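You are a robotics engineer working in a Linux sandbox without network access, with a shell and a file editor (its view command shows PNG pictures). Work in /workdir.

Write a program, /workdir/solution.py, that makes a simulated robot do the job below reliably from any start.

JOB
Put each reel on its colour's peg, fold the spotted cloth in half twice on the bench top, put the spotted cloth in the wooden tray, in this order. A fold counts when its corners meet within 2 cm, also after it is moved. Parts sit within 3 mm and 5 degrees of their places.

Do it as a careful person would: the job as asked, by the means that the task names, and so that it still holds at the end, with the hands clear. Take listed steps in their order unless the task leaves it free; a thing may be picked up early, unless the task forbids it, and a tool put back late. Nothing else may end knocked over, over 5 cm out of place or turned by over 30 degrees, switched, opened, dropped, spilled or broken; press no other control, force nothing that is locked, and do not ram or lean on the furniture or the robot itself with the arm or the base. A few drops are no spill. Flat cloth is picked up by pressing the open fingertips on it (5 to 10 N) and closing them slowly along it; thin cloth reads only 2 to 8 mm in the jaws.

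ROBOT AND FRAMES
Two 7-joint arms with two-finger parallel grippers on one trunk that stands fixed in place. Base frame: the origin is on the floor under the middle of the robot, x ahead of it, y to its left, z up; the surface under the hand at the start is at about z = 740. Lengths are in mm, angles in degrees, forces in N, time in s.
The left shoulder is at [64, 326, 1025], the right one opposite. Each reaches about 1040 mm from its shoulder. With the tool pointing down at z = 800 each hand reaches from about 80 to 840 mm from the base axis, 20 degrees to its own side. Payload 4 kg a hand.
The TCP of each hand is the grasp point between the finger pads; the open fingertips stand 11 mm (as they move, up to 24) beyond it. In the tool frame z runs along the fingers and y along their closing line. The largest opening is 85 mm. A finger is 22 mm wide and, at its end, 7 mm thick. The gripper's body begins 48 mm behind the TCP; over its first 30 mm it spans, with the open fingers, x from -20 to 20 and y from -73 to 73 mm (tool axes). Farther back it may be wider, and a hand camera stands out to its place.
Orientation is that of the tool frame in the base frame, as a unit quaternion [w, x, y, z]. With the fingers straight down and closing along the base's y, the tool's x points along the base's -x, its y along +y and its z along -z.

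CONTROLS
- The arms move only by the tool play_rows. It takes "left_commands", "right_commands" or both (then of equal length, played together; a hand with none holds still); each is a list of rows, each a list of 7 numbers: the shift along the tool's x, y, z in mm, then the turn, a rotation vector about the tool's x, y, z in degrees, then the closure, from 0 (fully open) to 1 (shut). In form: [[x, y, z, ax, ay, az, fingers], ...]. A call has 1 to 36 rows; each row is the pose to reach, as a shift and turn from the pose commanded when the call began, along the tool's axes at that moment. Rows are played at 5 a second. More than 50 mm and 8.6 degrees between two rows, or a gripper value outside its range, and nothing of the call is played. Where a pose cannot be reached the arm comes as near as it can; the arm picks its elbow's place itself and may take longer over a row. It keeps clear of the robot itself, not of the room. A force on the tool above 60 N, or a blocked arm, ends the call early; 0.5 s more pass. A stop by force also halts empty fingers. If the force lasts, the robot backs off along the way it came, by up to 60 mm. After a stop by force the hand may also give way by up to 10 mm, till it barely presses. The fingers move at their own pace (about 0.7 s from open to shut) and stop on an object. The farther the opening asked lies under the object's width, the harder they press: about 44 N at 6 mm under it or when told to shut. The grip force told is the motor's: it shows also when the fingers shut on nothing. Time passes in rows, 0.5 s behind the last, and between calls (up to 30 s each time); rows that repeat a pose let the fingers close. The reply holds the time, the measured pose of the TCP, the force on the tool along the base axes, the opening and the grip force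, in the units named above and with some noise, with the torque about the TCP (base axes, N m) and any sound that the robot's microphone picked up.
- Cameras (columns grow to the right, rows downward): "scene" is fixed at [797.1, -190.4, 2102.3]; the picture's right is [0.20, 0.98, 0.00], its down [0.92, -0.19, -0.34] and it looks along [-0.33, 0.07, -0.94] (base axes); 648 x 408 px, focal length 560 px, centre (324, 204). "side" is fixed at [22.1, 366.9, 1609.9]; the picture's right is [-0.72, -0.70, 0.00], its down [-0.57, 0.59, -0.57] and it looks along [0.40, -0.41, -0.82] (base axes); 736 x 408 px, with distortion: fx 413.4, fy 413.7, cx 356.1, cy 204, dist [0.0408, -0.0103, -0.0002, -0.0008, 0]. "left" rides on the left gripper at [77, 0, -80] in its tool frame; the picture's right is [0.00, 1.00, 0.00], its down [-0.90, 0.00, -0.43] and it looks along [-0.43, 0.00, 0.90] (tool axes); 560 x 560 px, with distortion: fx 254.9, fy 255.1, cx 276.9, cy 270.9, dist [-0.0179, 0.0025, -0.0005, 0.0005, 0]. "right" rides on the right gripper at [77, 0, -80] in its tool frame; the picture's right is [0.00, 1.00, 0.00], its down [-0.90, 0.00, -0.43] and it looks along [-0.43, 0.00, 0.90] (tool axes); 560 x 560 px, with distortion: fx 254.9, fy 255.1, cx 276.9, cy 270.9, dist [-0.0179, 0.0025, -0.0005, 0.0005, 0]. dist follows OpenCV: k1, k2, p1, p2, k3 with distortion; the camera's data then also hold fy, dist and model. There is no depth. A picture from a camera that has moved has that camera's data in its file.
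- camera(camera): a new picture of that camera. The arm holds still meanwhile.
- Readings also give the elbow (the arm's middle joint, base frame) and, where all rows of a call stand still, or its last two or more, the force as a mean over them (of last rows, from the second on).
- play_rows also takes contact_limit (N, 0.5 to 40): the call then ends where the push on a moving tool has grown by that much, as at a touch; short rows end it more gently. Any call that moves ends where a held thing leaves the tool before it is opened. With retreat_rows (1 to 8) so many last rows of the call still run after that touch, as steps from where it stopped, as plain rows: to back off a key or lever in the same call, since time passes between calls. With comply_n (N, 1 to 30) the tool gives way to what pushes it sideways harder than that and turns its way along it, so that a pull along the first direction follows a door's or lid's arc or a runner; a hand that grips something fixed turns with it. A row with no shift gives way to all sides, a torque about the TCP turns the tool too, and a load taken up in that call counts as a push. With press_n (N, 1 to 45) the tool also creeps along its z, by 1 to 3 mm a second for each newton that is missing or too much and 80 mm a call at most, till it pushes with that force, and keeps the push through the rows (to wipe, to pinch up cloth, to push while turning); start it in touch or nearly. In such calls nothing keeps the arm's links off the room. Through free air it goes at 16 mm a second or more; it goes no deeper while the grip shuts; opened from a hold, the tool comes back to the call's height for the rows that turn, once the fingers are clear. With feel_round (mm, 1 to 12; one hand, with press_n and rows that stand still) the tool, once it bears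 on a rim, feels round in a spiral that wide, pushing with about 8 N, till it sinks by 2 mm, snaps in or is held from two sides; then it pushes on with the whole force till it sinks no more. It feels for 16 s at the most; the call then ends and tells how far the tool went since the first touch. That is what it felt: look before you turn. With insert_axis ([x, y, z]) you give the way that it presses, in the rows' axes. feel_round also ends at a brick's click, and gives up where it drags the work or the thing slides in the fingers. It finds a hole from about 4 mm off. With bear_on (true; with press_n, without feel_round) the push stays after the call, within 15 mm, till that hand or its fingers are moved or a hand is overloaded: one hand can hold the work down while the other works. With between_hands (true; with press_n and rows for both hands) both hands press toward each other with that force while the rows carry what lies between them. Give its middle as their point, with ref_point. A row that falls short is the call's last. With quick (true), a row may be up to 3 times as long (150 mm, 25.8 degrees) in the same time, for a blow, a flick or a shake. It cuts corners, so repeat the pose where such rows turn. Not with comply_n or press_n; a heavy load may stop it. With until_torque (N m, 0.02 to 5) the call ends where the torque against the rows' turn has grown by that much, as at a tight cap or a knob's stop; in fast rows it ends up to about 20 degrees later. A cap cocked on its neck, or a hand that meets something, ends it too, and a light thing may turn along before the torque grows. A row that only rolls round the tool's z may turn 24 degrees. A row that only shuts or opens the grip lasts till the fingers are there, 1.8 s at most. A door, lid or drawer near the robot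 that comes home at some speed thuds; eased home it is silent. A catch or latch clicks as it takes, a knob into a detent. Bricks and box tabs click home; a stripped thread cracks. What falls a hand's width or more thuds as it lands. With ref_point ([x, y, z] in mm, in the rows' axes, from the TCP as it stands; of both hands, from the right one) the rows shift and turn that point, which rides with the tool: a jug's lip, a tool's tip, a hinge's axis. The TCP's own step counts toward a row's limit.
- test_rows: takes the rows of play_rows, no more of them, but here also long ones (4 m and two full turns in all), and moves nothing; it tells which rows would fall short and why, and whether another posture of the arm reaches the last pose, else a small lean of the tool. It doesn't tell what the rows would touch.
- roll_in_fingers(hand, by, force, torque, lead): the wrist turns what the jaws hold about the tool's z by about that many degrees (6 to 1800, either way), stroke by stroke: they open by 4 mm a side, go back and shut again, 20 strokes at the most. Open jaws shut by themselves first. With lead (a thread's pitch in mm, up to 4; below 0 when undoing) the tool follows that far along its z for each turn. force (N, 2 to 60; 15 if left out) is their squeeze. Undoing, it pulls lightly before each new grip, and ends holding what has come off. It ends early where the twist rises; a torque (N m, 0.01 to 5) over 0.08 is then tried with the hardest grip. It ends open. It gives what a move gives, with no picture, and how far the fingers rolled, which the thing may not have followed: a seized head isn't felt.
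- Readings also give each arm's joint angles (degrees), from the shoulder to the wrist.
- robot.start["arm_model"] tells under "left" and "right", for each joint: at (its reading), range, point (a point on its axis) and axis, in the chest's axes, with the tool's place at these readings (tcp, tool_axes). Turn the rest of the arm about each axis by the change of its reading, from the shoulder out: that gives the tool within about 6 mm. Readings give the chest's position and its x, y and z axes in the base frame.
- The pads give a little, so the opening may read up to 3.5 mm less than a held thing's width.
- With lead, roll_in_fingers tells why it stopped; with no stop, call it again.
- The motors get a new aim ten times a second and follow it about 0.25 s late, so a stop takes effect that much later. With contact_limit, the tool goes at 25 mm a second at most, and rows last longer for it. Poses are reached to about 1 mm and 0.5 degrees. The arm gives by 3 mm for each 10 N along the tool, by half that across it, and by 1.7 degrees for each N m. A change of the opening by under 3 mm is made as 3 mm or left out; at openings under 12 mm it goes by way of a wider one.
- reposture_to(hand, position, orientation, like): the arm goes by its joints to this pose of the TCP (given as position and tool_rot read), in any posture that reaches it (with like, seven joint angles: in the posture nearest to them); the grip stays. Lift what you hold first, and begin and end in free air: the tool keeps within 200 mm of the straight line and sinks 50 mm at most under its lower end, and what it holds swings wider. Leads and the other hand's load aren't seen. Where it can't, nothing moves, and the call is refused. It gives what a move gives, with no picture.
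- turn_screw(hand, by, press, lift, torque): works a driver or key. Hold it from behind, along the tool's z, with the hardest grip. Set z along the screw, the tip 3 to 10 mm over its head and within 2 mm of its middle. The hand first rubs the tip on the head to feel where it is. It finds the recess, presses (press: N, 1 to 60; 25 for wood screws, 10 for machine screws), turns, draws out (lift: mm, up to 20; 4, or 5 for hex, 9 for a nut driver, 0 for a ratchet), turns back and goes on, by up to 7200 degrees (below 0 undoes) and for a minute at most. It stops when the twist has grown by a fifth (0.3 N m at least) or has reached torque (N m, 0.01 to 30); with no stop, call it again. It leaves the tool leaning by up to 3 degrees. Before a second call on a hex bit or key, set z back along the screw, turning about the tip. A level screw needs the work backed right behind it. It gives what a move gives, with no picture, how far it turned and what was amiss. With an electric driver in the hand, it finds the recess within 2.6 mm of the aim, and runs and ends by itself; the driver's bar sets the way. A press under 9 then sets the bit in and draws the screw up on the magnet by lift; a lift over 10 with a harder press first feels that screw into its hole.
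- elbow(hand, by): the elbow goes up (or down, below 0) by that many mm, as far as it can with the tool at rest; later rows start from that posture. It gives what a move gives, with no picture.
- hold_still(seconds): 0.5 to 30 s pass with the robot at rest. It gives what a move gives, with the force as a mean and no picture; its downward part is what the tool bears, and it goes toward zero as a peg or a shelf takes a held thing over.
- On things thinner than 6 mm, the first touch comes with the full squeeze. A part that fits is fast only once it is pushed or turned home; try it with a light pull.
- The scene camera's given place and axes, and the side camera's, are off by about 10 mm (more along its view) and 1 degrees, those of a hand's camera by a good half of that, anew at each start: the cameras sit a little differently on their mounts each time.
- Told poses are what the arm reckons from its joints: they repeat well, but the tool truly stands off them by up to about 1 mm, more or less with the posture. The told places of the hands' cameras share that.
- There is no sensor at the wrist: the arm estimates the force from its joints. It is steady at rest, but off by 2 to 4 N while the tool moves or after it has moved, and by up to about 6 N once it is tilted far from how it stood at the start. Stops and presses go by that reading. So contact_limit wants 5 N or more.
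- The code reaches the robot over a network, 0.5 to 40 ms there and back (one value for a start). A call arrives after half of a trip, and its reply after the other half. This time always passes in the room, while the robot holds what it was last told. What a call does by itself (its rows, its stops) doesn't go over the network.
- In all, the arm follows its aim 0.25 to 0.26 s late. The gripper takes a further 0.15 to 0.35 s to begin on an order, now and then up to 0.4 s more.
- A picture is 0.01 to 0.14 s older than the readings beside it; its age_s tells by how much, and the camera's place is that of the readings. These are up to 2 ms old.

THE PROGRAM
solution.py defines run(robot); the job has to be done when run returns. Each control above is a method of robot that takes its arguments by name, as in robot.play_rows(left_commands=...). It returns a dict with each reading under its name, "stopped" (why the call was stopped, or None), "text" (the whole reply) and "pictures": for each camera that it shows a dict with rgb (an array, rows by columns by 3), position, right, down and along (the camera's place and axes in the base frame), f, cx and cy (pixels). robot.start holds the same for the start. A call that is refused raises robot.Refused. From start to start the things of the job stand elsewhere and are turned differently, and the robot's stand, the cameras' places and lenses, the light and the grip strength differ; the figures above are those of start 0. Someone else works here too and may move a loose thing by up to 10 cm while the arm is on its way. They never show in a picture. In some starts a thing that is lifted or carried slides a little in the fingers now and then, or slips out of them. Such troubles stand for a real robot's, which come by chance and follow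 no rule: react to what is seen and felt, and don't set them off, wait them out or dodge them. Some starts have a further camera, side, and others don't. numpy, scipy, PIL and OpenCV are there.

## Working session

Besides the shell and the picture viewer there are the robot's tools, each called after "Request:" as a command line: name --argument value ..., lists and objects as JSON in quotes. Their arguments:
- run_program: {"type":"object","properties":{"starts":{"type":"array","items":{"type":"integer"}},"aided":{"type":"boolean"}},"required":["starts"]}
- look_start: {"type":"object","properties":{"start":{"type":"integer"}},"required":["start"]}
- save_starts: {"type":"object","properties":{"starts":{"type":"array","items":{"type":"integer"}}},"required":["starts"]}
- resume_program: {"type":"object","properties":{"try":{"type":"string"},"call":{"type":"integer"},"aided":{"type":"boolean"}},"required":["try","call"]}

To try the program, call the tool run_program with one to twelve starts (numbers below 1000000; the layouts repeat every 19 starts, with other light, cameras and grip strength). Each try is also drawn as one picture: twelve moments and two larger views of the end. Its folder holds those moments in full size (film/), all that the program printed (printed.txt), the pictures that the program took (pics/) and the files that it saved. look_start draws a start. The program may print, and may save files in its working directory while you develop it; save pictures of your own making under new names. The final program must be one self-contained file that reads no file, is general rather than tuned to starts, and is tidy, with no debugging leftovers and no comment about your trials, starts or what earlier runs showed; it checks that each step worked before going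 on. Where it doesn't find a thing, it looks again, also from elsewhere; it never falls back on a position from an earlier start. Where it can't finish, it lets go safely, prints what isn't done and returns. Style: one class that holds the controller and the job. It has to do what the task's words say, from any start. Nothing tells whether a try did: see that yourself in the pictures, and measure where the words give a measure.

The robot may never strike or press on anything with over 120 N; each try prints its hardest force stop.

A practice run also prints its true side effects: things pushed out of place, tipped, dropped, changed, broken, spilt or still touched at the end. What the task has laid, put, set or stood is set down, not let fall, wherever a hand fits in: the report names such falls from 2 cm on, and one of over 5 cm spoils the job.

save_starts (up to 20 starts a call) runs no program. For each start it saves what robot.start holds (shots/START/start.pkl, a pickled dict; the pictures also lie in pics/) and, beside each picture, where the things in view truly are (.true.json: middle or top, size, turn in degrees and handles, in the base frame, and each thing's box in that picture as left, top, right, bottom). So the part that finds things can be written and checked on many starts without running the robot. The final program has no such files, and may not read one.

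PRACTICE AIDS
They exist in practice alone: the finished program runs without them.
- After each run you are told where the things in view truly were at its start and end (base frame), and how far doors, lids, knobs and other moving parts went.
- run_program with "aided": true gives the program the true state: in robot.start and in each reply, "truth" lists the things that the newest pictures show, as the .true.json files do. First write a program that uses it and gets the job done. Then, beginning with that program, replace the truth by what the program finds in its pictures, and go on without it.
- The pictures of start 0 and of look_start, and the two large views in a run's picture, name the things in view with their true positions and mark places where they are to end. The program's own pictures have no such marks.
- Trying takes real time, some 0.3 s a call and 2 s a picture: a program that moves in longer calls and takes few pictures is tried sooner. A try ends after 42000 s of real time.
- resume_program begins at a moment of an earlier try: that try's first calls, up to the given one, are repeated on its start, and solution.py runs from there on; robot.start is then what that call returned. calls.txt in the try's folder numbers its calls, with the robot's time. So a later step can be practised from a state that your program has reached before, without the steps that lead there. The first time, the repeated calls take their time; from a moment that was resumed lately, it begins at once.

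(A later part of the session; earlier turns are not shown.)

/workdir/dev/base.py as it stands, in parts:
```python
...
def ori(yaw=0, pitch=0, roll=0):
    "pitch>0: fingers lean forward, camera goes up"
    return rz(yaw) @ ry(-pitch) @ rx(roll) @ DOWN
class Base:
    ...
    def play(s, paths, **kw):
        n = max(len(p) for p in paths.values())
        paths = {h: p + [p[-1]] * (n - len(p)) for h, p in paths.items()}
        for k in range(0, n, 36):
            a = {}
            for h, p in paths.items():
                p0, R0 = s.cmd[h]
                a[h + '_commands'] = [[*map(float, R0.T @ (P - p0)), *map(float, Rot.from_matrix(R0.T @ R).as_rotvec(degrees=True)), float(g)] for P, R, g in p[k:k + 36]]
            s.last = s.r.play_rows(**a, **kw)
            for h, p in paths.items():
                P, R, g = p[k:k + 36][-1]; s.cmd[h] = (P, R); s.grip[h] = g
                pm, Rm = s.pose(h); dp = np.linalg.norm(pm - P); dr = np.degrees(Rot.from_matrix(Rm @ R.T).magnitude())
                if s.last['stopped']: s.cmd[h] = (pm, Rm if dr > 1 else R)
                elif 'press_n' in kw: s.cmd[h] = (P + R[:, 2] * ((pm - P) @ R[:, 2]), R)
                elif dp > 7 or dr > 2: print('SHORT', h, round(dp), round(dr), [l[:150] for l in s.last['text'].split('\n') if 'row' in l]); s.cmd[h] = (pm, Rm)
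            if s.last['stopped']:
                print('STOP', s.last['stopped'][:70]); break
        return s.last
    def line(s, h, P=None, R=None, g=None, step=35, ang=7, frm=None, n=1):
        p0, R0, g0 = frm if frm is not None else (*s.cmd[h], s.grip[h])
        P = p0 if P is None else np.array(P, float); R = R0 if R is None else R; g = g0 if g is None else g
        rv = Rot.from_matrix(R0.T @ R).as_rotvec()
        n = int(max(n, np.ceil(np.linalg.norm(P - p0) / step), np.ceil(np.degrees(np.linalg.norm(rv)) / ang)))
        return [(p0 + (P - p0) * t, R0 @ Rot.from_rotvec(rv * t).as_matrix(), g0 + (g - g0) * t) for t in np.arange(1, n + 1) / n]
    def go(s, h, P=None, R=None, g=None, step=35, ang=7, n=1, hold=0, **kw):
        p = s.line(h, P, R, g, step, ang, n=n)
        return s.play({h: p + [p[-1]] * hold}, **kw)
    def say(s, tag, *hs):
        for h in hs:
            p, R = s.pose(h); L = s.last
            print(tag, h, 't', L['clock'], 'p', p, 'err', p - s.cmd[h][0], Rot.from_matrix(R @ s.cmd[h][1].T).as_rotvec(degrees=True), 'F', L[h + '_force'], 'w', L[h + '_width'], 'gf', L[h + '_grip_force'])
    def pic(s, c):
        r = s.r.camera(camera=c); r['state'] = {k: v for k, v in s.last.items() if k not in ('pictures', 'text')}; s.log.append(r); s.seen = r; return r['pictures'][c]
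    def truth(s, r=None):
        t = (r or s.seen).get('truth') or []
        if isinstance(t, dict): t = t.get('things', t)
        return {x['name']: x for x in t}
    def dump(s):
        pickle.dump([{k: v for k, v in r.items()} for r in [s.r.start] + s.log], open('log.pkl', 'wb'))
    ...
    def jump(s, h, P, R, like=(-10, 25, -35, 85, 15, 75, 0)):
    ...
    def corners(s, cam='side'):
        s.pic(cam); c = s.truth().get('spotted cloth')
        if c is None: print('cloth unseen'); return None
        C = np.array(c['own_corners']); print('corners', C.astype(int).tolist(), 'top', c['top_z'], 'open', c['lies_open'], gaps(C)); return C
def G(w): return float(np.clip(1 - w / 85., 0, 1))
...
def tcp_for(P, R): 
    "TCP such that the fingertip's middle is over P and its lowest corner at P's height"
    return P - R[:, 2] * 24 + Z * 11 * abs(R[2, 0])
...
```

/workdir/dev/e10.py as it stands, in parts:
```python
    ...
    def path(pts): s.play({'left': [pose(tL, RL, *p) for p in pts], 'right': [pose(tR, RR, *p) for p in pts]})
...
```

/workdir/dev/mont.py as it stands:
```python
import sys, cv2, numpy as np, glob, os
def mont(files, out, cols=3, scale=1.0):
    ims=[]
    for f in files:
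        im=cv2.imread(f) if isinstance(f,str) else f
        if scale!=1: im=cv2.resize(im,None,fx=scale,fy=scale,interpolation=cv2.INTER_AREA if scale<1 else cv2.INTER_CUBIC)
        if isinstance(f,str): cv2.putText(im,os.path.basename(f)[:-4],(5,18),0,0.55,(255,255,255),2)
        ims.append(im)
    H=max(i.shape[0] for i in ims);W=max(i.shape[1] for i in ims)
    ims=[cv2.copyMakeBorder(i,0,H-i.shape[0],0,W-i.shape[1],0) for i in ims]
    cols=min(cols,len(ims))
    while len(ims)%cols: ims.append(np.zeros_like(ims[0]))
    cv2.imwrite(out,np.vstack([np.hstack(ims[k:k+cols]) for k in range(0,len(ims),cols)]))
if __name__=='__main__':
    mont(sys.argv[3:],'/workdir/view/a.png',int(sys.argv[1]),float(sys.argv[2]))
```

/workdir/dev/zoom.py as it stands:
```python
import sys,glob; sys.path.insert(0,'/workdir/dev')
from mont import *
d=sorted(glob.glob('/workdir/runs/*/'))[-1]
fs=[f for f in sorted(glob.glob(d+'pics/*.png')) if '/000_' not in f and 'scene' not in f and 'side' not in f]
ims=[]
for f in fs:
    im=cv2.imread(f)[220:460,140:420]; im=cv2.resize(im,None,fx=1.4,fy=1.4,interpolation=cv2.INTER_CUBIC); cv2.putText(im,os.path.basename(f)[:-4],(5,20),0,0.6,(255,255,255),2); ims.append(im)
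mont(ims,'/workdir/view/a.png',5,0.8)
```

View /workdir/view/a.png

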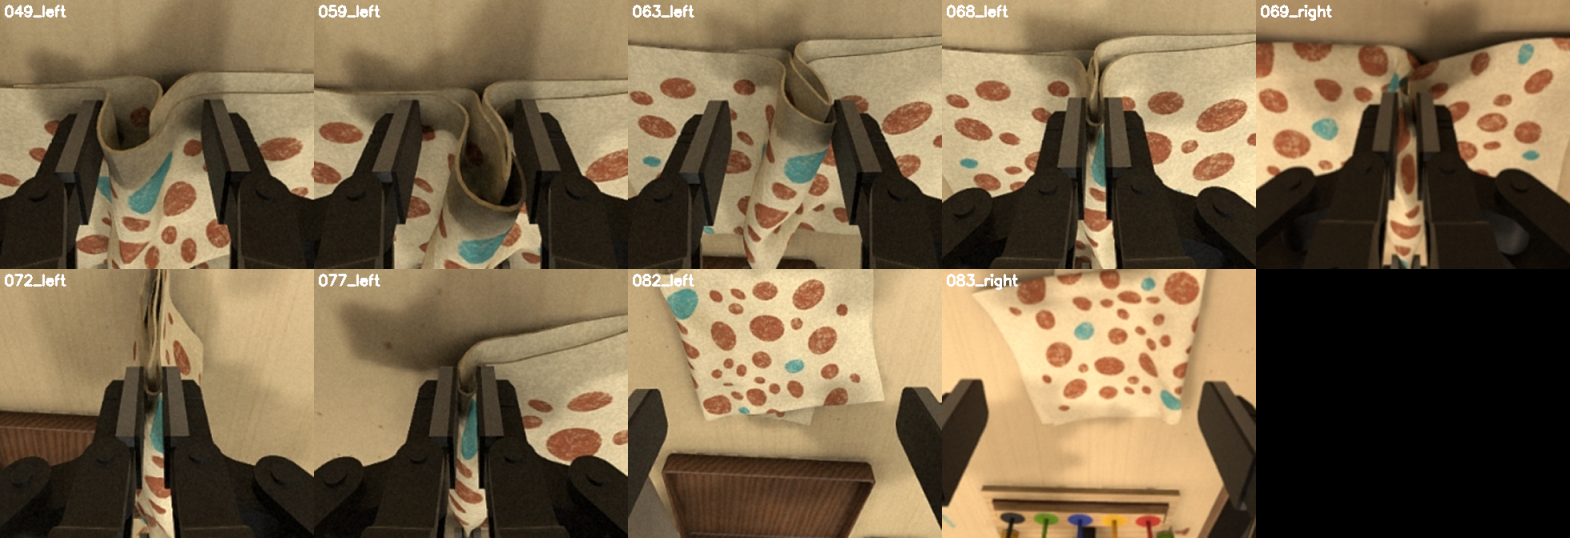

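```bash
cd /workdir; cat runs/010_start0/printed.txt | cut -c1-200; cat runs/009_start0/printed.txt | cut -c1-200; cat runs/012_start0/printed.txt | cut -c1-200; cat runs/013_start0/printed.txt | cut -c1-200
```

```text
corners [[342, -84, 743], [350, -90, 741], [650, -87, 741], [643, -87, 744]] top 753.0 open 0.53 [ 10. 308. 300. 301. 293.   8.]
jump left [  10.2   38.4  -33.    86.4    6.9   49.4 -129.3] [9.4, 38.9, -34.6, 86.3, 8.3, 49.6, -130.5] None
jump right [-30.2  30.2 -24.7  98.1  -6.7  56.9 -78. ] [-28.8, 30.0, -22.4, 97.9, -8.2, 57.3, -76.3] None
above left t 87.9 p [496.3 -97.2 786.2] err [ 0.1  0.4 -0. ] [-0.2 -0.1 -0.1] F [0.4, -1.1, -0.5] w 40.0 gf 0.1
above right t 87.9 p [ 495.6 -257.8  786.2] err [-0.6 -0.3 -0. ] [-0.1  0.  -0.1] F [2.8, 0.3, -0.3] w 39.6 gf 0.1
STOP stopped in row 10 (left hand): the force on the tool changed by as muc
press left t 91.3 p [497.5 -99.5 766.4] err [ 0.7 -1.   0.3] [-0.1 -0.3 -0.1] F [-0.8, 2.1, 7.8] w 40.0 gf 1.1
shut left t 94.6 p [ 498.5 -100.8  767.9] err [ 1.7 -2.6  0.8] [-0.2 -0.4  0.1] F [0.2, 1.1, 8.0] w 2.8 gf 44.0
STOP stopped in row 9 (right hand): the force on the tool changed by as muc
press right t 97.9 p [ 496.1 -258.2  765. ] err [ 0.2 -0.  -0. ] [-0.2  0.1 -0.1] F [-0.4, -0.7, 7.5] w 40.0 gf 0.8
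shut right t 105.8 p [ 495.2 -257.5  766.7] err [-0.7  1.1  0.4] [-0.1  0.  -0.2] F [-3.0, 1.1, 9.0] w 2.8 gf 44.2
corners [[484, -75, 769], [497, -88, 761], [497, -73, 762], [548, -87, 784]] top 912.0 open 0.1 [20. 15. 15. 67. 56. 57.]
corners [[430, -13, 741], [443, -27, 741], [451, -13, 742], [441, -13, 746]] top 766.0 open 0.26 [19. 21. 16. 12. 15. 11.]
corners [[431, -13, 741], [444, -28, 741], [453, -14, 742], [444, -13, 746]] top 768.0 open 0.28 [20. 22. 17. 14. 16. 10.]
jump left [  2.2  40.6 -43.2  87.8  29.9  63.5 127.9] [1.6, 41.2, -44.5, 87.6, 30.8, 64.1, 127.3] None
jump right [-34.9  44.9 -39.5 104.3 -38.3  49.5 -58. ] [-34.7, 44.9, -39.2, 104.2, -38.3, 49.7, -58.0] None
15 -1 corners [[342, -93, 741], [349, -92, 743], [650, -95, 742], [642, -91, 741]] top 762.0 open 0.5 [  7. 308. 301. 300. 293.   9.]
15 1 corners [[342, -84, 743], [350, -90, 741], [650, -87, 741], [643, -87, 744]] top 760.0 open 0.5 [ 10. 308. 300. 301. 293.   8.]
Traceback (most recent call last):
  File "solution.py", line 118, in run
    path([(sg * (160 - y), np.interp(y, [0, 15, 160, 200, 320], [205, z0, z1, z1 - 20, 30])) for y in ys]); print(step, sg, end=' '); s.corners('scene')
    ~~~~^^^^^^^^^^^^^^^^^^^^^^^^^^^^^^^^^^^^^^^^^^^^^^^^^^^^^^^^^^^^^^^^^^^^^^^^^^^^^^^^^^^^^^^^^^^^^^^^^^
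  File "solution.py", line 112, in path
    def path(pts, **k): s.play({'left': [(c + Y * y - X * d + Z * z, ori(0), 1) for y, z in pts], 'right': [(c + Y * y + X * d + Z * z, ori(0), 1) for y, z in pts]}, **k)
                        ~~~~~~^^^^^^^^^^^^^^^^^^^^^^^^^^^^^^^^^^^^^^^^^^^^^^^^^^^^^^^^^^^^^^^^^^^^^^^^^^^^^^^^^^^^^^^^^^^^^^^^^^^^^^^^^^^^^^^^^^^^^^^^^^^^^^^^^^^^^^^^^^^^
  File "solution.py", line 27, in play
    s.last = s.r.play_rows(**a, **kw)
             ~~~~~~~~~~~~~^^^^^^^^^^^
Refused: row 12 steps farther than a row can; nothing moved
finger heights [15.9 -0.  -1.4]
above left t 87.5 p [636.8 -97.  779.6] err [-0.2  0.  -0.1] [0.1 0.2 0.2] F [0.4, -0.2, -1.2] w 28.8 gf 0.0
above right t 87.5 p [ 637.4 -251.   780.2] err [ 0.4 -0.   0.5] [ 0.2 -0.1 -0.2] F [2.1, -0.3, -1.3] w 28.8 gf 0.0
STOP stopped in row 8 (left hand): the force on the tool changed by as much
press left t 90.5 p [638.7 -97.9 766.4] err [ 1.6 -0.2 -0.1] [ 0.1 -0.3  0.2] F [0.4, 0.3, 4.8] w 29.1 gf 1.1
shut left t 98.4 p [638.5 -99.3 767.2] err [ 1.4 -1.7  0.2] [-0.  -0.4  0.3] F [1.1, 0.1, 8.0] w 4.4 gf 5.2
STOP stopped in row 7 (right hand): the force on the tool changed by as muc
press right t 101.2 p [ 638.6 -250.4  768. ] err [ 1.6  0.1 -0.1] [ 0.2 -0.6 -0.1] F [2.5, -1.6, 6.5] w 29.1 gf 0.3
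shut right t 118.5 p [ 638.  -250.   767.7] err [ 1.   0.4 -0. ] [-0.1 -0.4  0. ] F [1.7, -2.0, 6.4] w 0.0 gf 27.0
corners [[360, -59, 741], [351, -90, 741], [646, -89, 741], [638, -95, 752]] top 762.0 open 0.52 [ 32. 288. 295. 281. 287.  15.]
corners [[360, -59, 741], [351, -90, 741], [647, -83, 741], [427, -96, 819]] top 819.0 open 0.47 [ 32. 288. 296. 109. 109. 234.]
corners [[359, -59, 741], [350, -90, 741], [647, -83, 741], [377, -95, 759]] top 774.0 open 0.44 [ 32. 289. 297.  44.  33. 271.]
corners [[359, -59, 741], [350, -90, 741], [647, -83, 741], [384, -95, 750]] top 771.0 open 0.45 [ 32. 289. 297.  45.  36. 263.]
corners [[359, -59, 741], [350, -90, 741], [647, -83, 741], [372, -115, 744]] top 771.0 open 0.45 [ 32. 289. 297.  58.  33. 277.]
corners [[359, -59, 741], [350, -90, 741], [647, -83, 741], [372, -115, 744]] top 771.0 open 0.45 [ 32. 289. 297.  58.  33. 277.]
corners [[342, -84, 743], [350, -90, 741], [650, -87, 741], [643, -87, 744]] top 753.0 open 0.53 [ 10. 308. 300. 301. 293.   8.]
STOP stopped in row 6 (left hand): the force on the tool changed by as much
drag 4 [[0, 15, 0], [-1, 15, 0], [-1, 16, 0], [-1, 16, 0]] 28.8 [1.6, -1.8, 3.2] 93.6
STOP stopped in row 6 (left hand): the force on the tool changed by as much
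drag 10 [[0, 18, 0], [1, 17, 0], [1, 17, 0], [1, 18, 0]] 28.8 [1.6, -3.4, 9.2] 99.3
SHORT left 7 0 []
STOP stopped in row 6 (left hand): the force on the tool changed by as much
down [[0, 2, 0], [-1, 2, 0], [-1, 4, 0], [-1, 4, 0]] 28.8 [-0.4, 1.3, 5.7] 103.6
pinch 7 [[28, 25, -2], [7, 7, 0], [-5, 4, 0], [-8, 4, 0]] 6.8 [0.2, 1.3, 8.0] 106.4
open [[-4, -1, 0], [-4, -2, 0], [1, -1, 0], [1, 0, 0]] 29.6 [0.2, 1.4, 7.6] 108.1
up [[0, 0, 0], [0, 0, 0], [1, 0, 0], [1, 0, 0]] 29.6 [0.2, 0.2, -0.9] 108.8
STOP stopped in row 5 (left hand): the force on the tool changed by as much
down [[0, 0, 0], [0, 0, 0], [0, 0, 0], [0, 0, 0]] 30.0 [-1.3, 3.7, 11.5] 112.2
pinch 14 [[4, 1, 0], [4, 3, 0], [-1, 0, 0], [-11, 7, 0]] 1.6 [-0.8, 1.5, 13.7] 118.9
open [[-3, -1, 0], [-2, -2, 0], [4, -2, 0], [4, -2, 0]] 30.0 [0.0, 1.4, 12.6] 121.1
SHORT left 9 0 []
up [[0, 0, 0], [-1, 0, 0], [0, 0, 0], [1, 0, 0]] 28.8 [-1.2, 1.1, -2.1] 121.8
```

```bash
cd /workdir; cat > dev/e11.py <<'EOF'
def ext(w): return np.interp(w, [0, 10, 20, 30, 40, 50, 60, 70, 85], [24, 23.9, 23.6, 23.0, 22.1, 20.7, 18.9, 16.4, 11])
def run(robot):
    s = Base(robot); X = np.array([1., 0, 0]); Y = np.array([0, 1., 0])
    C0 = s.corners('scene')
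    def rep(tag):
        s.pic('scene'); C = np.array(s.truth()['spotted cloth']['own_corners']); L = s.last; print(tag, (C - C0).astype(int).tolist(), 'gather top/bot', (C - C0)[0, 0] - (C - C0)[3, 0], (C - C0)[1, 0] - (C - C0)[2, 0], L['left_width'], L['right_width'], L['left_force'], L['right_force'][2], L['clock']); return C
    def two(a, b, n=1, step=35, **k):
        for i in range(3):
            m = max(n, len(s.line('left', *a, step=step)), len(s.line('right', *b, step=step)))
            s.play({'left': s.line('left', *a, step=step, n=m), 'right': s.line('right', *b, step=step, n=m)}, **k)
            if not s.last['stopped']: break
    def one(h, *a, **k):
        for i in range(3):
            s.go(h, *a, **k)
            if not s.last['stopped']: break
    RL, RR = ori(270, 8), ori(-270, 8)
    x = C0[:, 0].mean(); ye = C0[:, 1].mean()
    A = np.array([x, ye - 18, 740]); B = np.array([x, -262 + 13, 740])
    WL, WR = 82, 46
    TL, TR = tcp_for(A, RL) - Z * (24 - ext(WL)), tcp_for(B, RR) - Z * (24 - ext(WR))
    two((TL + Z * 24, RL, G(WL)), (TR + Z * 24, RR, G(WR)))
    two((TL + Z * 5, RL), (TR + Z * 5, RR), step=6)
    two((), (), n=6, press_n=8)
    two((None, None, G(WL - WR + 4)), (None, None, 1), n=6, press_n=8); rep('ridge'); s.pic('left'); s.pic('right')
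    one('left', TL + Z * 50 + Y * 25, RL, G(44), step=12)
    RL = ori(270, 55); w = 34
    def at(dy, z, w, R=RL, dx=0): return (np.array([x + dx, ye + dy, 740 + z]) - R[:, 2] * 23 + R[:, 1] * (w / 2 + 3.5) * np.sign(RL[0, 1]), R, G(w))
    one('left', *at(25, 45, w)); one('left', *at(14, 13, w), step=10); s.pic('left')
    one('left', *at(-8, 13, w), step=6); s.pic('left'); rep('in')
    two(at(-18, 26, w), (TR + Z * 12, RR), step=5); s.pic('left'); rep('hook')
    one('left', *at(-18, 27, 0), n=5); one('left', g=1); s.pic('left'); rep('shut')
    two(at(-18, 160, 0), (TR + Z * 150, RR), step=15); two((), (), n=3); s.corners('scene'); s.pic('left'); s.pic('right'); s.pic('side')
    s.dump()
EOF
(cat dev/base.py dev/kin.py; cat dev/e11.py) > solution.py
```

```text
(no output)
```

Request:
resume_program --try "runs/011_start0" --call 27 --aided true

```text
start 0: the program ran to its end; ended at 111 s after 28 calls; force stops 0; side effects: cover cloth is still touched; picture: runs/019_start0/film.png
truly, at the start (base frame, mm): red waxed thread reel middle [431.0, 271.0, 769.0], turned -25.0 degrees; yellow waxed thread reel middle [553.0, 245.0, 769.0], turned -90.0 degrees; blue waxed thread reel middle [354.0, 322.0, 754.0], turned 174.0 degrees; green waxed thread reel middle [299.0, 238.0, 769.0], turned -101.0 degrees; black waxed thread reel middle [426.0, 216.0, 769.0], turned -104.0 degrees; spotted cloth middle [501.0, -94.0, 741.0], its own corners [[370.0, 112.0, 741.0], [327.0, -248.0, 741.0], [624.0, -292.0, 741.0], [667.0, 68.0, 742.0]], 100% lying open; bench top top [635.0, -155.0, 740.0], turned -90.0 degrees; sewing tray top [391.0, -423.0, 745.0], turned -95.0 degrees; reel board middle [435.0, 200.0, 747.0], turned -90.0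 degrees; reel stand middle [435.0, 160.0, 771.0], turned -90.0 degrees; wooden tray middle [391.0, -423.0, 752.0], turned -95.0 degrees
truly, at the end (base frame, mm): red waxed thread reel middle [431.0, 271.0, 769.0], turned -25.0 degrees; yellow waxed thread reel middle [553.0, 245.0, 769.0], turned -90.0 degrees; blue waxed thread reel middle [354.0, 322.0, 754.0], turned 174.0 degrees; green waxed thread reel middle [299.0, 238.0, 769.0], turned -101.0 degrees; black waxed thread reel middle [426.0, 216.0, 769.0], turned -104.0 degrees; spotted cloth middle [512.0, -218.0, 813.0], its own corners [[457.0, -140.0, 741.0], [455.0, -155.0, 741.0], [543.0, -188.0, 741.0], [526.0, -191.0, 742.0]], 15% lying open; bench top top [635.0, -155.0, 740.0], turned -90.0 degrees; sewing tray top [391.0, -423.0, 745.0], turned -95.0 degrees; wooden tray middle [391.0, -423.0, 752.0], turned -95.0 degrees; reel stand middle [435.0, 160.0, 771.0], turned -90.0 degrees; reel board middle [435.0, 200.0, 747.0], turned -90.0 degrees; teal t-shirt middle [629.0, -646.0, 772.0], its own corners (two of the hem, then the upper outer ends) [[541.0, -654.0, 742.0], [614.0, -641.0, 741.0], [674.0, -744.0, 741.0], [570.0, -570.0, 741.0]], the middle of its top edge [716.0, -669.0, 742.0], 21% lying open
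corners [[342, -84, 743], [350, -90, 741], [650, -87, 741], [643, -87, 744]] top 753.0 open 0.53 [ 10. 308. 300. 301. 293.   8.]
ridge [[23, -2, 0], [23, -1, 0], [-22, -2, 0], [-22, -2, 0]] gather top/bot 45.0 45.0 38.8 6.0 [-1.8, -0.8, 8.6] 8.4 95.7
SHORT left 8 0 []
in [[39, 8, -2], [26, 0, 0], [-21, -6, 0], [-26, 1, 0]] gather top/bot 65.0 47.0 35.6 5.6 [-1.3, 0.4, -2.1] 7.6 102.8
hook [[41, 7, -2], [28, 0, 0], [-23, -9, 0], [-28, -3, 0]] gather top/bot 69.0 51.0 35.6 5.6 [-1.2, -0.4, -1.8] -0.9 104.2
shut [[41, 7, -2], [28, 0, 0], [-23, -9, 0], [-28, -3, 0]] gather top/bot 69.0 51.0 0.0 5.6 [0.9, -0.3, -0.7] -0.9 106.4
corners [[457, -140, 741], [455, -155, 741], [543, -188, 741], [526, -191, 742]] top 907.0 open 0.15 [15. 98. 94. 86. 80. 17.]
```

```bash
cd /workdir; python3 dev/zoom.py; tail -32 runs/019*/calls.txt | grep -v camera | tr '\n' ';'
```

```text
24 59.2 s play_rows;25 71.2 s reposture_to;26 84.7 s reposture_to;27 86.4 s play_rows;29 88.4 s play_rows;30 90.5 s play_rows;31 92.2 s play_rows;32 95.7 s play_rows;36 97.0 s play_rows;37 99.7 s play_rows;38 101.5 s play_rows;40 102.8 s play_rows;43 104.2 s play_rows;46 105.7 s play_rows;47 106.4 s play_rows;50 109.7 s play_rows;51 110.8 s play_rows;
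```

View /workdir/view/a.png

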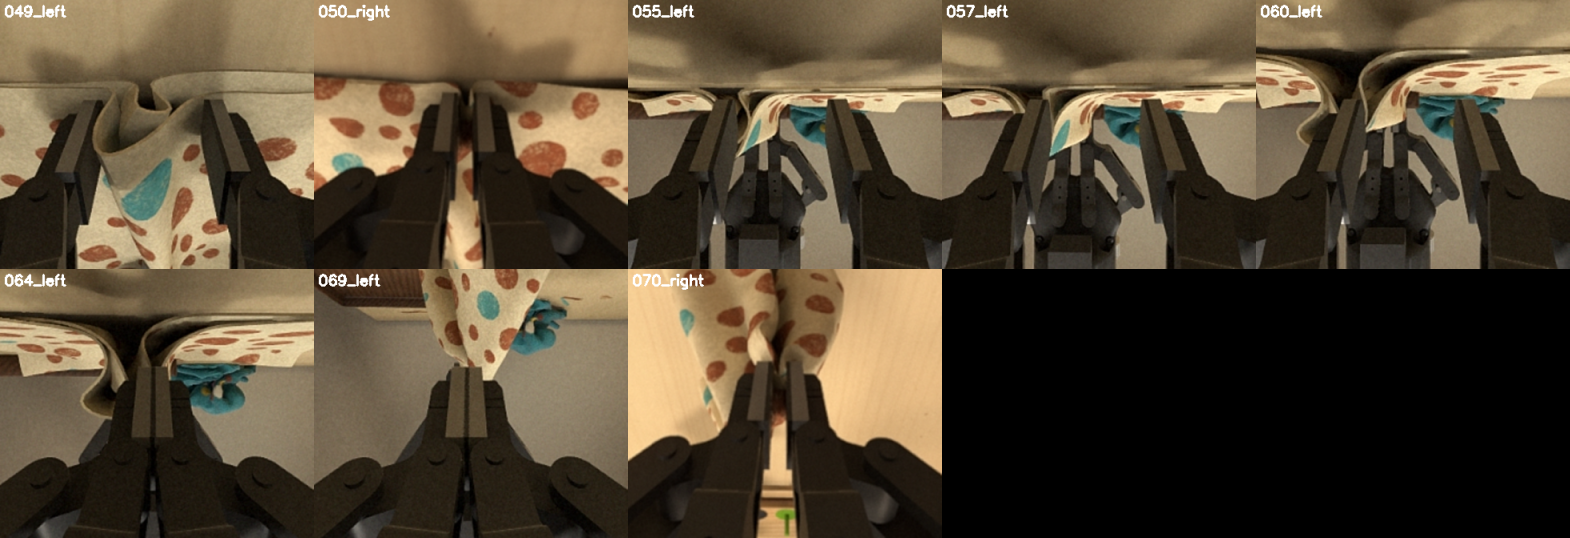

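```bash
cd /workdir; cat > dev/top.py <<'EOF'
import json, numpy as np, cv2
def load(f):
    d=json.load(open(f[:-4]+'.json')); d['rgb']=cv2.imread(f)[:,:,::-1]; return d
def proj(c,P):
    R=np.array([c['right'],c['down'],c['along']],float); q=(P-np.array(c['position']))@R.T
    x,y=q[...,0]/q[...,2],q[...,1]/q[...,2]
    k=c.get('dist') or [0]*5; r=x*x+y*y; g=1+k[0]*r+k[1]*r*r
    return np.stack([c['cx']+c['f']*(x*g+2*k[2]*x*y+k[3]*(r+2*x*x)), c['cy']+c.get('fy',c['f'])*(y*g+k[2]*(r+2*y*y)+2*k[3]*x*y)],-1)
def top(c,x0,x1,y0,y1,z=742,s=2,grid=50):
    X,Y=np.meshgrid(np.arange(x0,x1,1/s),np.arange(y0,y1,1/s),indexing='ij')
    uv=proj(c,np.stack([X,Y,np.full_like(X,z)],-1)).astype(np.float32)
    im=cv2.remap(np.ascontiguousarray(c['rgb'][:,:,::-1]),uv[...,0],uv[...,1],cv2.INTER_CUBIC)
    if grid:
        for x in range(int(np.ceil(x0/grid)*grid),int(x1),grid):
            cv2.putText(im,str(x),(2,int((x-x0)*s)+4),0,0.4,(255,0,0),1)
            for y in range(int(np.ceil(y0/grid)*grid),int(y1),grid): cv2.circle(im,(int((y-y0)*s),int((x-x0)*s)),2,(255,0,0),-1)
        for y in range(int(np.ceil(y0/grid)*grid),int(y1),grid): cv2.putText(im,str(y),(int((y-y0)*s)-14,10),0,0.4,(255,0,0),1)
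    return im
EOF
python3 - <<'EOF'
import sys; sys.path.insert(0,'/workdir/dev')
from top import *
import glob
a=top(load('/workdir/runs/017_start0/pics/072_left.png'),290,520,-270,0); b=top(load('/workdir/runs/017_start0/pics/073_right.png'),290,520,-270,0)
cv2.imwrite('/workdir/view/a.png',np.hstack([a,b]))
EOF
tail -5 runs/017_start0/calls.txt
```

```text
53 117.3 s play_rows
54 118.6 s play_rows
55 118.6 s camera
56 118.6 s camera
57 118.6 s camera
```

View /workdir/view/a.png

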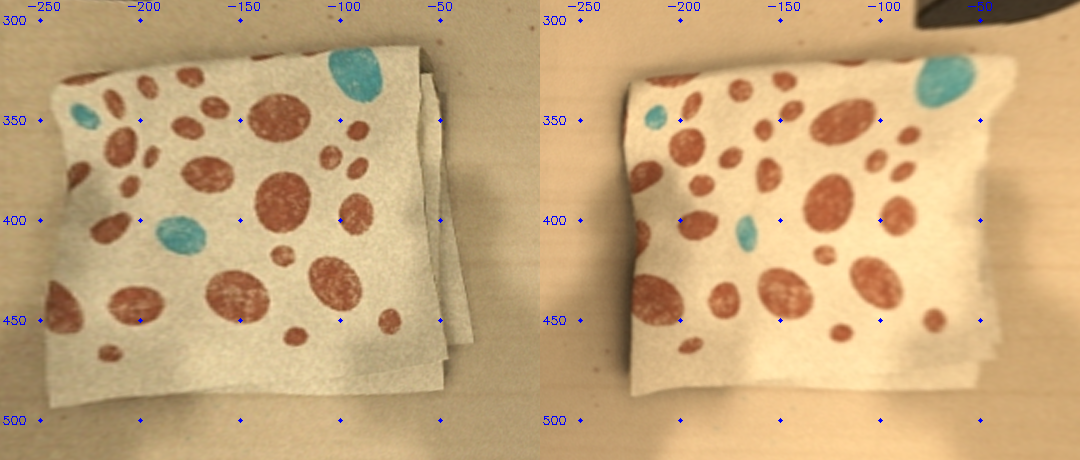

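```bash
cd /workdir; cat >> dev/base.py <<'EOF'
def ext(w): return np.interp(w, [0, 10, 20, 30, 40, 50, 60, 70, 85], [24, 23.9, 23.6, 23.0, 22.1, 20.7, 18.9, 16.4, 11])
X = np.array([1., 0, 0]); Y = np.array([0, 1., 0])
def two(s, a, b, n=1, step=35, **k):
    for i in range(3):
        m = max(n, len(s.line('left', *a, step=step)), len(s.line('right', *b, step=step)))
        s.play({'left': s.line('left', *a, step=step, n=m), 'right': s.line('right', *b, step=step, n=m)}, **k)
        if not s.last['stopped']: break
def one(s, h, *a, **k):
    for i in range(3):
        s.go(h, *a, **k)
        if not s.last['stopped']: break
EOF
sed -i "s/print('STOP', s.last\['stopped'\]\[:70\]); break/print('STOP', s.last['stopped'][11:60]); break/" dev/base.py
cat > dev/e12.py <<'EOF'
def run(robot):
    s = Base(robot)
    one(s, 'left', [480, 200, 950])
    s.jump('right', np.array([*P0, 860.]), ori(YAW))
    R = ori(YAW); T = np.array([*P0, 740 + ext(W)])
    one(s, 'right', T + Z * 35, R, G(W)); one(s, 'right', T + Z * 6, step=8)
    s.go('right', n=6, press_n=7); s.pic('right'); s.go('right', g=1, n=5, press_n=7); one(s, 'right', g=1); s.say('shut', 'right'); s.pic('right'); s.corners('scene')
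    for x, y, z, yaw in PATH:
        one(s, 'right', [x, y, 764 + z], ori(yaw), step=15, ang=5); s.corners('scene')
    s.pic('right'); s.pic('side')
    one(s, 'right', g=G(24), n=2); one(s, 'right', s.cmd['right'][0] + Z * 35 + np.array([*OUT, 0]), step=10)
    one(s, 'right', [450, -423, 930], ori(0), 0); s.pic('right'); s.corners('scene')
EOF
(cat dev/base.py dev/kin.py; echo "P0=(340,-140); YAW=-90; W=48; PATH=[(335,-140,25,-90),(345,-190,25,-45),(385,-240,35,0),(388,-400,35,-5),(384,-495,10,-5)]; OUT=(0,-12)"; cat dev/e12.py) > solution.py
```

```text
(no output)
```

Request:
resume_program --try "runs/017_start0" --call 54 --aided true

```text
start 0: the program ran to its end; ended at 156 s after 27 calls; force stops 0; side effects: none; picture: runs/020_start0/film.png
truly, at the start (base frame, mm): red waxed thread reel middle [431.0, 271.0, 769.0], turned -25.0 degrees; yellow waxed thread reel middle [553.0, 245.0, 769.0], turned -90.0 degrees; blue waxed thread reel middle [354.0, 322.0, 754.0], turned 174.0 degrees; green waxed thread reel middle [299.0, 238.0, 769.0], turned -101.0 degrees; black waxed thread reel middle [426.0, 216.0, 769.0], turned -104.0 degrees; spotted cloth middle [501.0, -94.0, 741.0], its own corners [[370.0, 112.0, 741.0], [327.0, -248.0, 741.0], [624.0, -292.0, 741.0], [667.0, 68.0, 742.0]], 100% lying open; bench top top [635.0, -155.0, 740.0], turned -90.0 degrees; sewing tray top [391.0, -423.0, 745.0], turned -95.0 degrees; reel board middle [435.0, 200.0, 747.0], turned -90.0 degrees; reel stand middle [435.0, 160.0, 771.0], turned -90.0 degrees; wooden tray middle [391.0, -423.0, 752.0], turned -95.0 degrees
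truly, at the end (base frame, mm): red waxed thread reel middle [431.0, 271.0, 769.0], turned -25.0 degrees; yellow waxed thread reel middle [553.0, 245.0, 769.0], turned -90.0 degrees; green waxed thread reel middle [299.0, 238.0, 769.0], turned -101.0 degrees; black waxed thread reel middle [426.0, 216.0, 769.0], turned -104.0 degrees; spotted cloth middle [390.0, -432.0, 749.0], its own corners [[297.0, -357.0, 746.0], [317.0, -348.0, 747.0], [316.0, -345.0, 748.0], [310.0, -364.0, 753.0]], 28% lying open; bench top top [635.0, -155.0, 740.0], turned -90.0 degrees; sewing tray top [391.0, -423.0, 745.0], turned -95.0 degrees; wooden tray middle [391.0, -423.0, 752.0], turned -95.0 degrees; reel stand middle [435.0, 160.0, 771.0], turned -90.0 degrees; reel board middle [435.0, 200.0, 747.0], turned -90.0 degrees; teal t-shirt middle [629.0, -646.0, 772.0], its own corners (two of the hem, then the upper outer ends) [[541.0, -654.0, 742.0], [614.0, -641.0, 741.0], [674.0, -744.0, 741.0], [570.0, -570.0, 741.0]], the middle of its top edge [716.0, -669.0, 742.0], 21% lying open
jump right [  0.7  27.6 -44.6 120.9  28.8  42.5  26.1] [1.0, 27.6, -44.2, 120.7, 28.5, 42.6, 26.4] None
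shut right t 139.9 p [ 339.8 -139.5  767. ] err [-0.2  0.5  0. ] [ 0.1 -0.2  0.2] F [0.1, -0.8, 7.0] w 3.2 gf 12.1
corners [[449, -38, 741], [465, -58, 741], [471, -53, 742], [451, -53, 748]] top 768.0 open 0.26 [26. 27.  8. 17. 16. 21.]
corners [[445, -40, 741], [460, -59, 741], [466, -56, 742], [446, -56, 748]] top 788.0 open 0.25 [24. 26.  7. 17. 16. 21.]
corners [[384, -50, 741], [408, -59, 741], [411, -53, 742], [394, -63, 748]] top 788.0 open 0.25 [26. 27.  7. 18. 16. 21.]
corners [[318, -116, 741], [341, -106, 741], [339, -100, 742], [333, -119, 748]] top 797.0 open 0.24 [25. 26.  6. 17. 17. 21.]
corners [[294, -284, 759], [313, -275, 754], [311, -273, 756], [308, -289, 774]] top 797.0 open 0.24 [22. 20.  3. 21. 25. 24.]
corners [[297, -365, 746], [317, -355, 747], [316, -353, 748], [311, -372, 753]] top 782.0 open 0.26 [22. 23.  2. 17. 19. 20.]
corners [[297, -357, 746], [317, -348, 747], [316, -345, 748], [310, -364, 753]] top 782.0 open 0.28 [22. 23.  3. 16. 18. 21.]
```

```bash
cd /workdir; (cat dev/base.py dev/kin.py; echo "P0=(341,-211); YAW=-45; W=44; PATH=[(338,-214,30,-45),(330,-300,35,-45),(322,-420,35,-48),(320,-500,10,-50)]; OUT=(-8,-8)"; cat dev/e12.py) > solution.py
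```

```text
(no output)
```

Request:
resume_program --try "runs/017_start0" --call 54 --aided true

```text
start 0: the program ran to its end; ended at 151 s after 25 calls; force stops 0; side effects: none; picture: runs/021_start0/film.png
truly, at the start (base frame, mm): red waxed thread reel middle [431.0, 271.0, 769.0], turned -25.0 degrees; yellow waxed thread reel middle [553.0, 245.0, 769.0], turned -90.0 degrees; blue waxed thread reel middle [354.0, 322.0, 754.0], turned 174.0 degrees; green waxed thread reel middle [299.0, 238.0, 769.0], turned -101.0 degrees; black waxed thread reel middle [426.0, 216.0, 769.0], turned -104.0 degrees; spotted cloth middle [501.0, -94.0, 741.0], its own corners [[370.0, 112.0, 741.0], [327.0, -248.0, 741.0], [624.0, -292.0, 741.0], [667.0, 68.0, 742.0]], 100% lying open; bench top top [635.0, -155.0, 740.0], turned -90.0 degrees; sewing tray top [391.0, -423.0, 745.0], turned -95.0 degrees; reel board middle [435.0, 200.0, 747.0], turned -90.0 degrees; reel stand middle [435.0, 160.0, 771.0], turned -90.0 degrees; wooden tray middle [391.0, -423.0, 752.0], turned -95.0 degrees
truly, at the end (base frame, mm): red waxed thread reel middle [431.0, 271.0, 769.0], turned -25.0 degrees; yellow waxed thread reel middle [553.0, 245.0, 769.0], turned -90.0 degrees; green waxed thread reel middle [299.0, 238.0, 769.0], turned -101.0 degrees; black waxed thread reel middle [426.0, 216.0, 769.0], turned -104.0 degrees; spotted cloth middle [352.0, -429.0, 752.0], its own corners [[377.0, -316.0, 760.0], [401.0, -333.0, 747.0], [409.0, -338.0, 748.0], [399.0, -336.0, 753.0]], 28% lying open; bench top top [635.0, -155.0, 740.0], turned -90.0 degrees; sewing tray top [391.0, -424.0, 745.0], turned -95.0 degrees; wooden tray middle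 [391.0, -424.0, 752.0], turned -95.0 degrees; reel stand middle [435.0, 160.0, 771.0], turned -90.0 degrees; reel board middle [435.0, 200.0, 747.0], turned -90.0 degrees; teal t-shirt middle [629.0, -646.0, 772.0], its own corners (two of the hem, then the upper outer ends) [[541.0, -654.0, 742.0], [614.0, -641.0, 741.0], [674.0, -744.0, 741.0], [570.0, -570.0, 741.0]], the middle of its top edge [716.0, -669.0, 742.0], 21% lying open
jump right [-13.2  24.4 -46.4 126.5  28.   39.7  82.1] [-13.7, 24.5, -46.8, 126.4, 28.0, 39.7, 82.2] None
shut right t 138.6 p [ 342.  -210.3  767.3] err [1.  0.7 0. ] [ 0.3 -0.2  0.1] F [0.8, 1.1, 7.1] w 2.8 gf 44.0
corners [[448, -51, 741], [464, -70, 741], [469, -66, 742], [454, -63, 747]] top 767.0 open 0.26 [25. 26.  6. 15. 14. 16.]
corners [[439, -55, 741], [455, -74, 741], [459, -71, 742], [444, -67, 748]] top 781.0 open 0.26 [25. 26.  5. 15. 15. 17.]
corners [[391, -123, 741], [412, -137, 741], [414, -133, 742], [399, -134, 748]] top 787.0 open 0.26 [25. 25.  5. 15. 15. 16.]
corners [[371, -235, 741], [393, -257, 741], [401, -262, 742], [392, -260, 744]] top 786.0 open 0.26 [31. 40.  9. 33.  4.  9.]
corners [[378, -314, 761], [402, -335, 747], [410, -340, 748], [400, -338, 753]] top 783.0 open 0.26 [35. 43.  9. 34.  7. 11.]
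corners [[377, -316, 760], [401, -333, 747], [409, -338, 748], [399, -336, 753]] top 781.0 open 0.28 [32. 41.  9. 31.  7. 11.]
```

```bash
cd /workdir; (cat dev/base.py dev/kin.py; echo "P0=(400,-212); YAW=0; W=48; PATH=[(400,-215,30,0),(395,-300,35,-5),(388,-420,35,-5),(384,-505,10,-5)]; OUT=(0,-8)"; cat dev/e12.py) > solution.py
```

```text
(no output)
```

Request:
resume_program --try "runs/017_start0" --call 54 --aided true

```text
start 0: the program ran to its end; ended at 152 s after 25 calls; force stops 0; side effects: none; picture: runs/022_start0/film.png
truly, at the start (base frame, mm): red waxed thread reel middle [431.0, 271.0, 769.0], turned -25.0 degrees; yellow waxed thread reel middle [553.0, 245.0, 769.0], turned -90.0 degrees; blue waxed thread reel middle [354.0, 322.0, 754.0], turned 174.0 degrees; green waxed thread reel middle [299.0, 238.0, 769.0], turned -101.0 degrees; black waxed thread reel middle [426.0, 216.0, 769.0], turned -104.0 degrees; spotted cloth middle [501.0, -94.0, 741.0], its own corners [[370.0, 112.0, 741.0], [327.0, -248.0, 741.0], [624.0, -292.0, 741.0], [667.0, 68.0, 742.0]], 100% lying open; bench top top [635.0, -155.0, 740.0], turned -90.0 degrees; sewing tray top [391.0, -423.0, 745.0], turned -95.0 degrees; reel board middle [435.0, 200.0, 747.0], turned -90.0 degrees; reel stand middle [435.0, 160.0, 771.0], turned -90.0 degrees; wooden tray middle [391.0, -423.0, 752.0], turned -95.0 degrees
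truly, at the end (base frame, mm): red waxed thread reel middle [431.0, 271.0, 769.0], turned -25.0 degrees; yellow waxed thread reel middle [553.0, 245.0, 769.0], turned -90.0 degrees; green waxed thread reel middle [299.0, 238.0, 769.0], turned -101.0 degrees; black waxed thread reel middle [426.0, 216.0, 769.0], turned -104.0 degrees; spotted cloth middle [402.0, -423.0, 762.0], its own corners [[419.0, -276.0, 753.0], [397.0, -301.0, 749.0], [486.0, -382.0, 771.0], [475.0, -380.0, 776.0]], 27% lying open; bench top top [635.0, -155.0, 740.0], turned -90.0 degrees; sewing tray top [383.0, -491.0, 745.0], turned -97.0 degrees; reel stand middle [435.0, 160.0, 771.0], turned -90.0 degrees; wooden tray middle [383.0, -491.0, 752.0], turned -97.0 degrees; reel board middle [435.0, 200.0, 747.0], turned -90.0 degrees; teal t-shirt middle [629.0, -646.0, 772.0], its own corners (two of the hem, then the upper outer ends) [[541.0, -654.0, 742.0], [614.0, -641.0, 741.0], [674.0, -744.0, 741.0], [570.0, -570.0, 741.0]], the middle of its top edge [716.0, -669.0, 742.0], 21% lying open
jump right [-14.9  31.  -47.1 117.1  32.   45.4 128.6] [-15.9, 31.5, -48.6, 117.1, 33.3, 45.9, 127.4] None
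shut right t 140.6 p [ 400.1 -211.5  767.7] err [0.1 0.5 0. ] [ 0.1 -0.1  0.2] F [0.0, 1.2, 8.0] w 2.8 gf 35.6
corners [[457, -53, 741], [475, -73, 741], [483, -75, 741], [472, -72, 747]] top 769.0 open 0.27 [27. 34.  8. 25.  7. 13.]
corners [[460, -58, 741], [477, -79, 741], [490, -87, 741], [478, -83, 746]] top 792.0 open 0.27 [27. 42. 15. 31.  6. 14.]
corners [[459, -123, 741], [476, -145, 741], [505, -188, 741], [493, -183, 744]] top 797.0 open 0.27 [28. 80. 52. 69. 42. 13.]
corners [[449, -201, 741], [456, -235, 745], [499, -312, 741], [487, -308, 744]] top 797.0 open 0.23 [ 35. 122.  88. 114.  79.  13.]
corners [[420, -280, 756], [395, -304, 749], [485, -386, 771], [473, -383, 774]] top 796.0 open 0.24 [ 35. 125. 124. 117. 114.  13.]
corners [[419, -276, 753], [397, -301, 749], [486, -382, 771], [475, -380, 776]] top 796.0 open 0.27 [ 34. 127. 122. 120. 114.  12.]
```

```bash
cd /workdir; cat > dev/multi.py <<'EOF'
import sys,glob; sys.path.insert(0,'/workdir/dev')
from mont import *
n,cols,sc=int(sys.argv[1]),int(sys.argv[2]),float(sys.argv[3]); ims=[]
for d in sorted(glob.glob('/workdir/runs/*/'))[-n:]:
    fs=[f for f in sorted(glob.glob(d+'pics/*.png')) if '/000_' not in f and 'scene' not in f]
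    if len(sys.argv)>4: fs=eval('fs['+sys.argv[4]+']')
    for f in fs:
        im=cv2.imread(f)
        if im.shape[0]!=560: im=cv2.resize(im[40:300,300:560],(560,560),interpolation=cv2.INTER_CUBIC)
        im=im[:440].copy(); cv2.putText(im,d.split('/')[-2][:3]+' '+os.path.basename(f)[:-4],(5,25),0,0.8,(255,255,255),2); ims.append(im)
mont(ims,'/workdir/view/a.png',cols,sc)
EOF
python3 dev/multi.py 3 5 0.55
```

```text
(no output)
```

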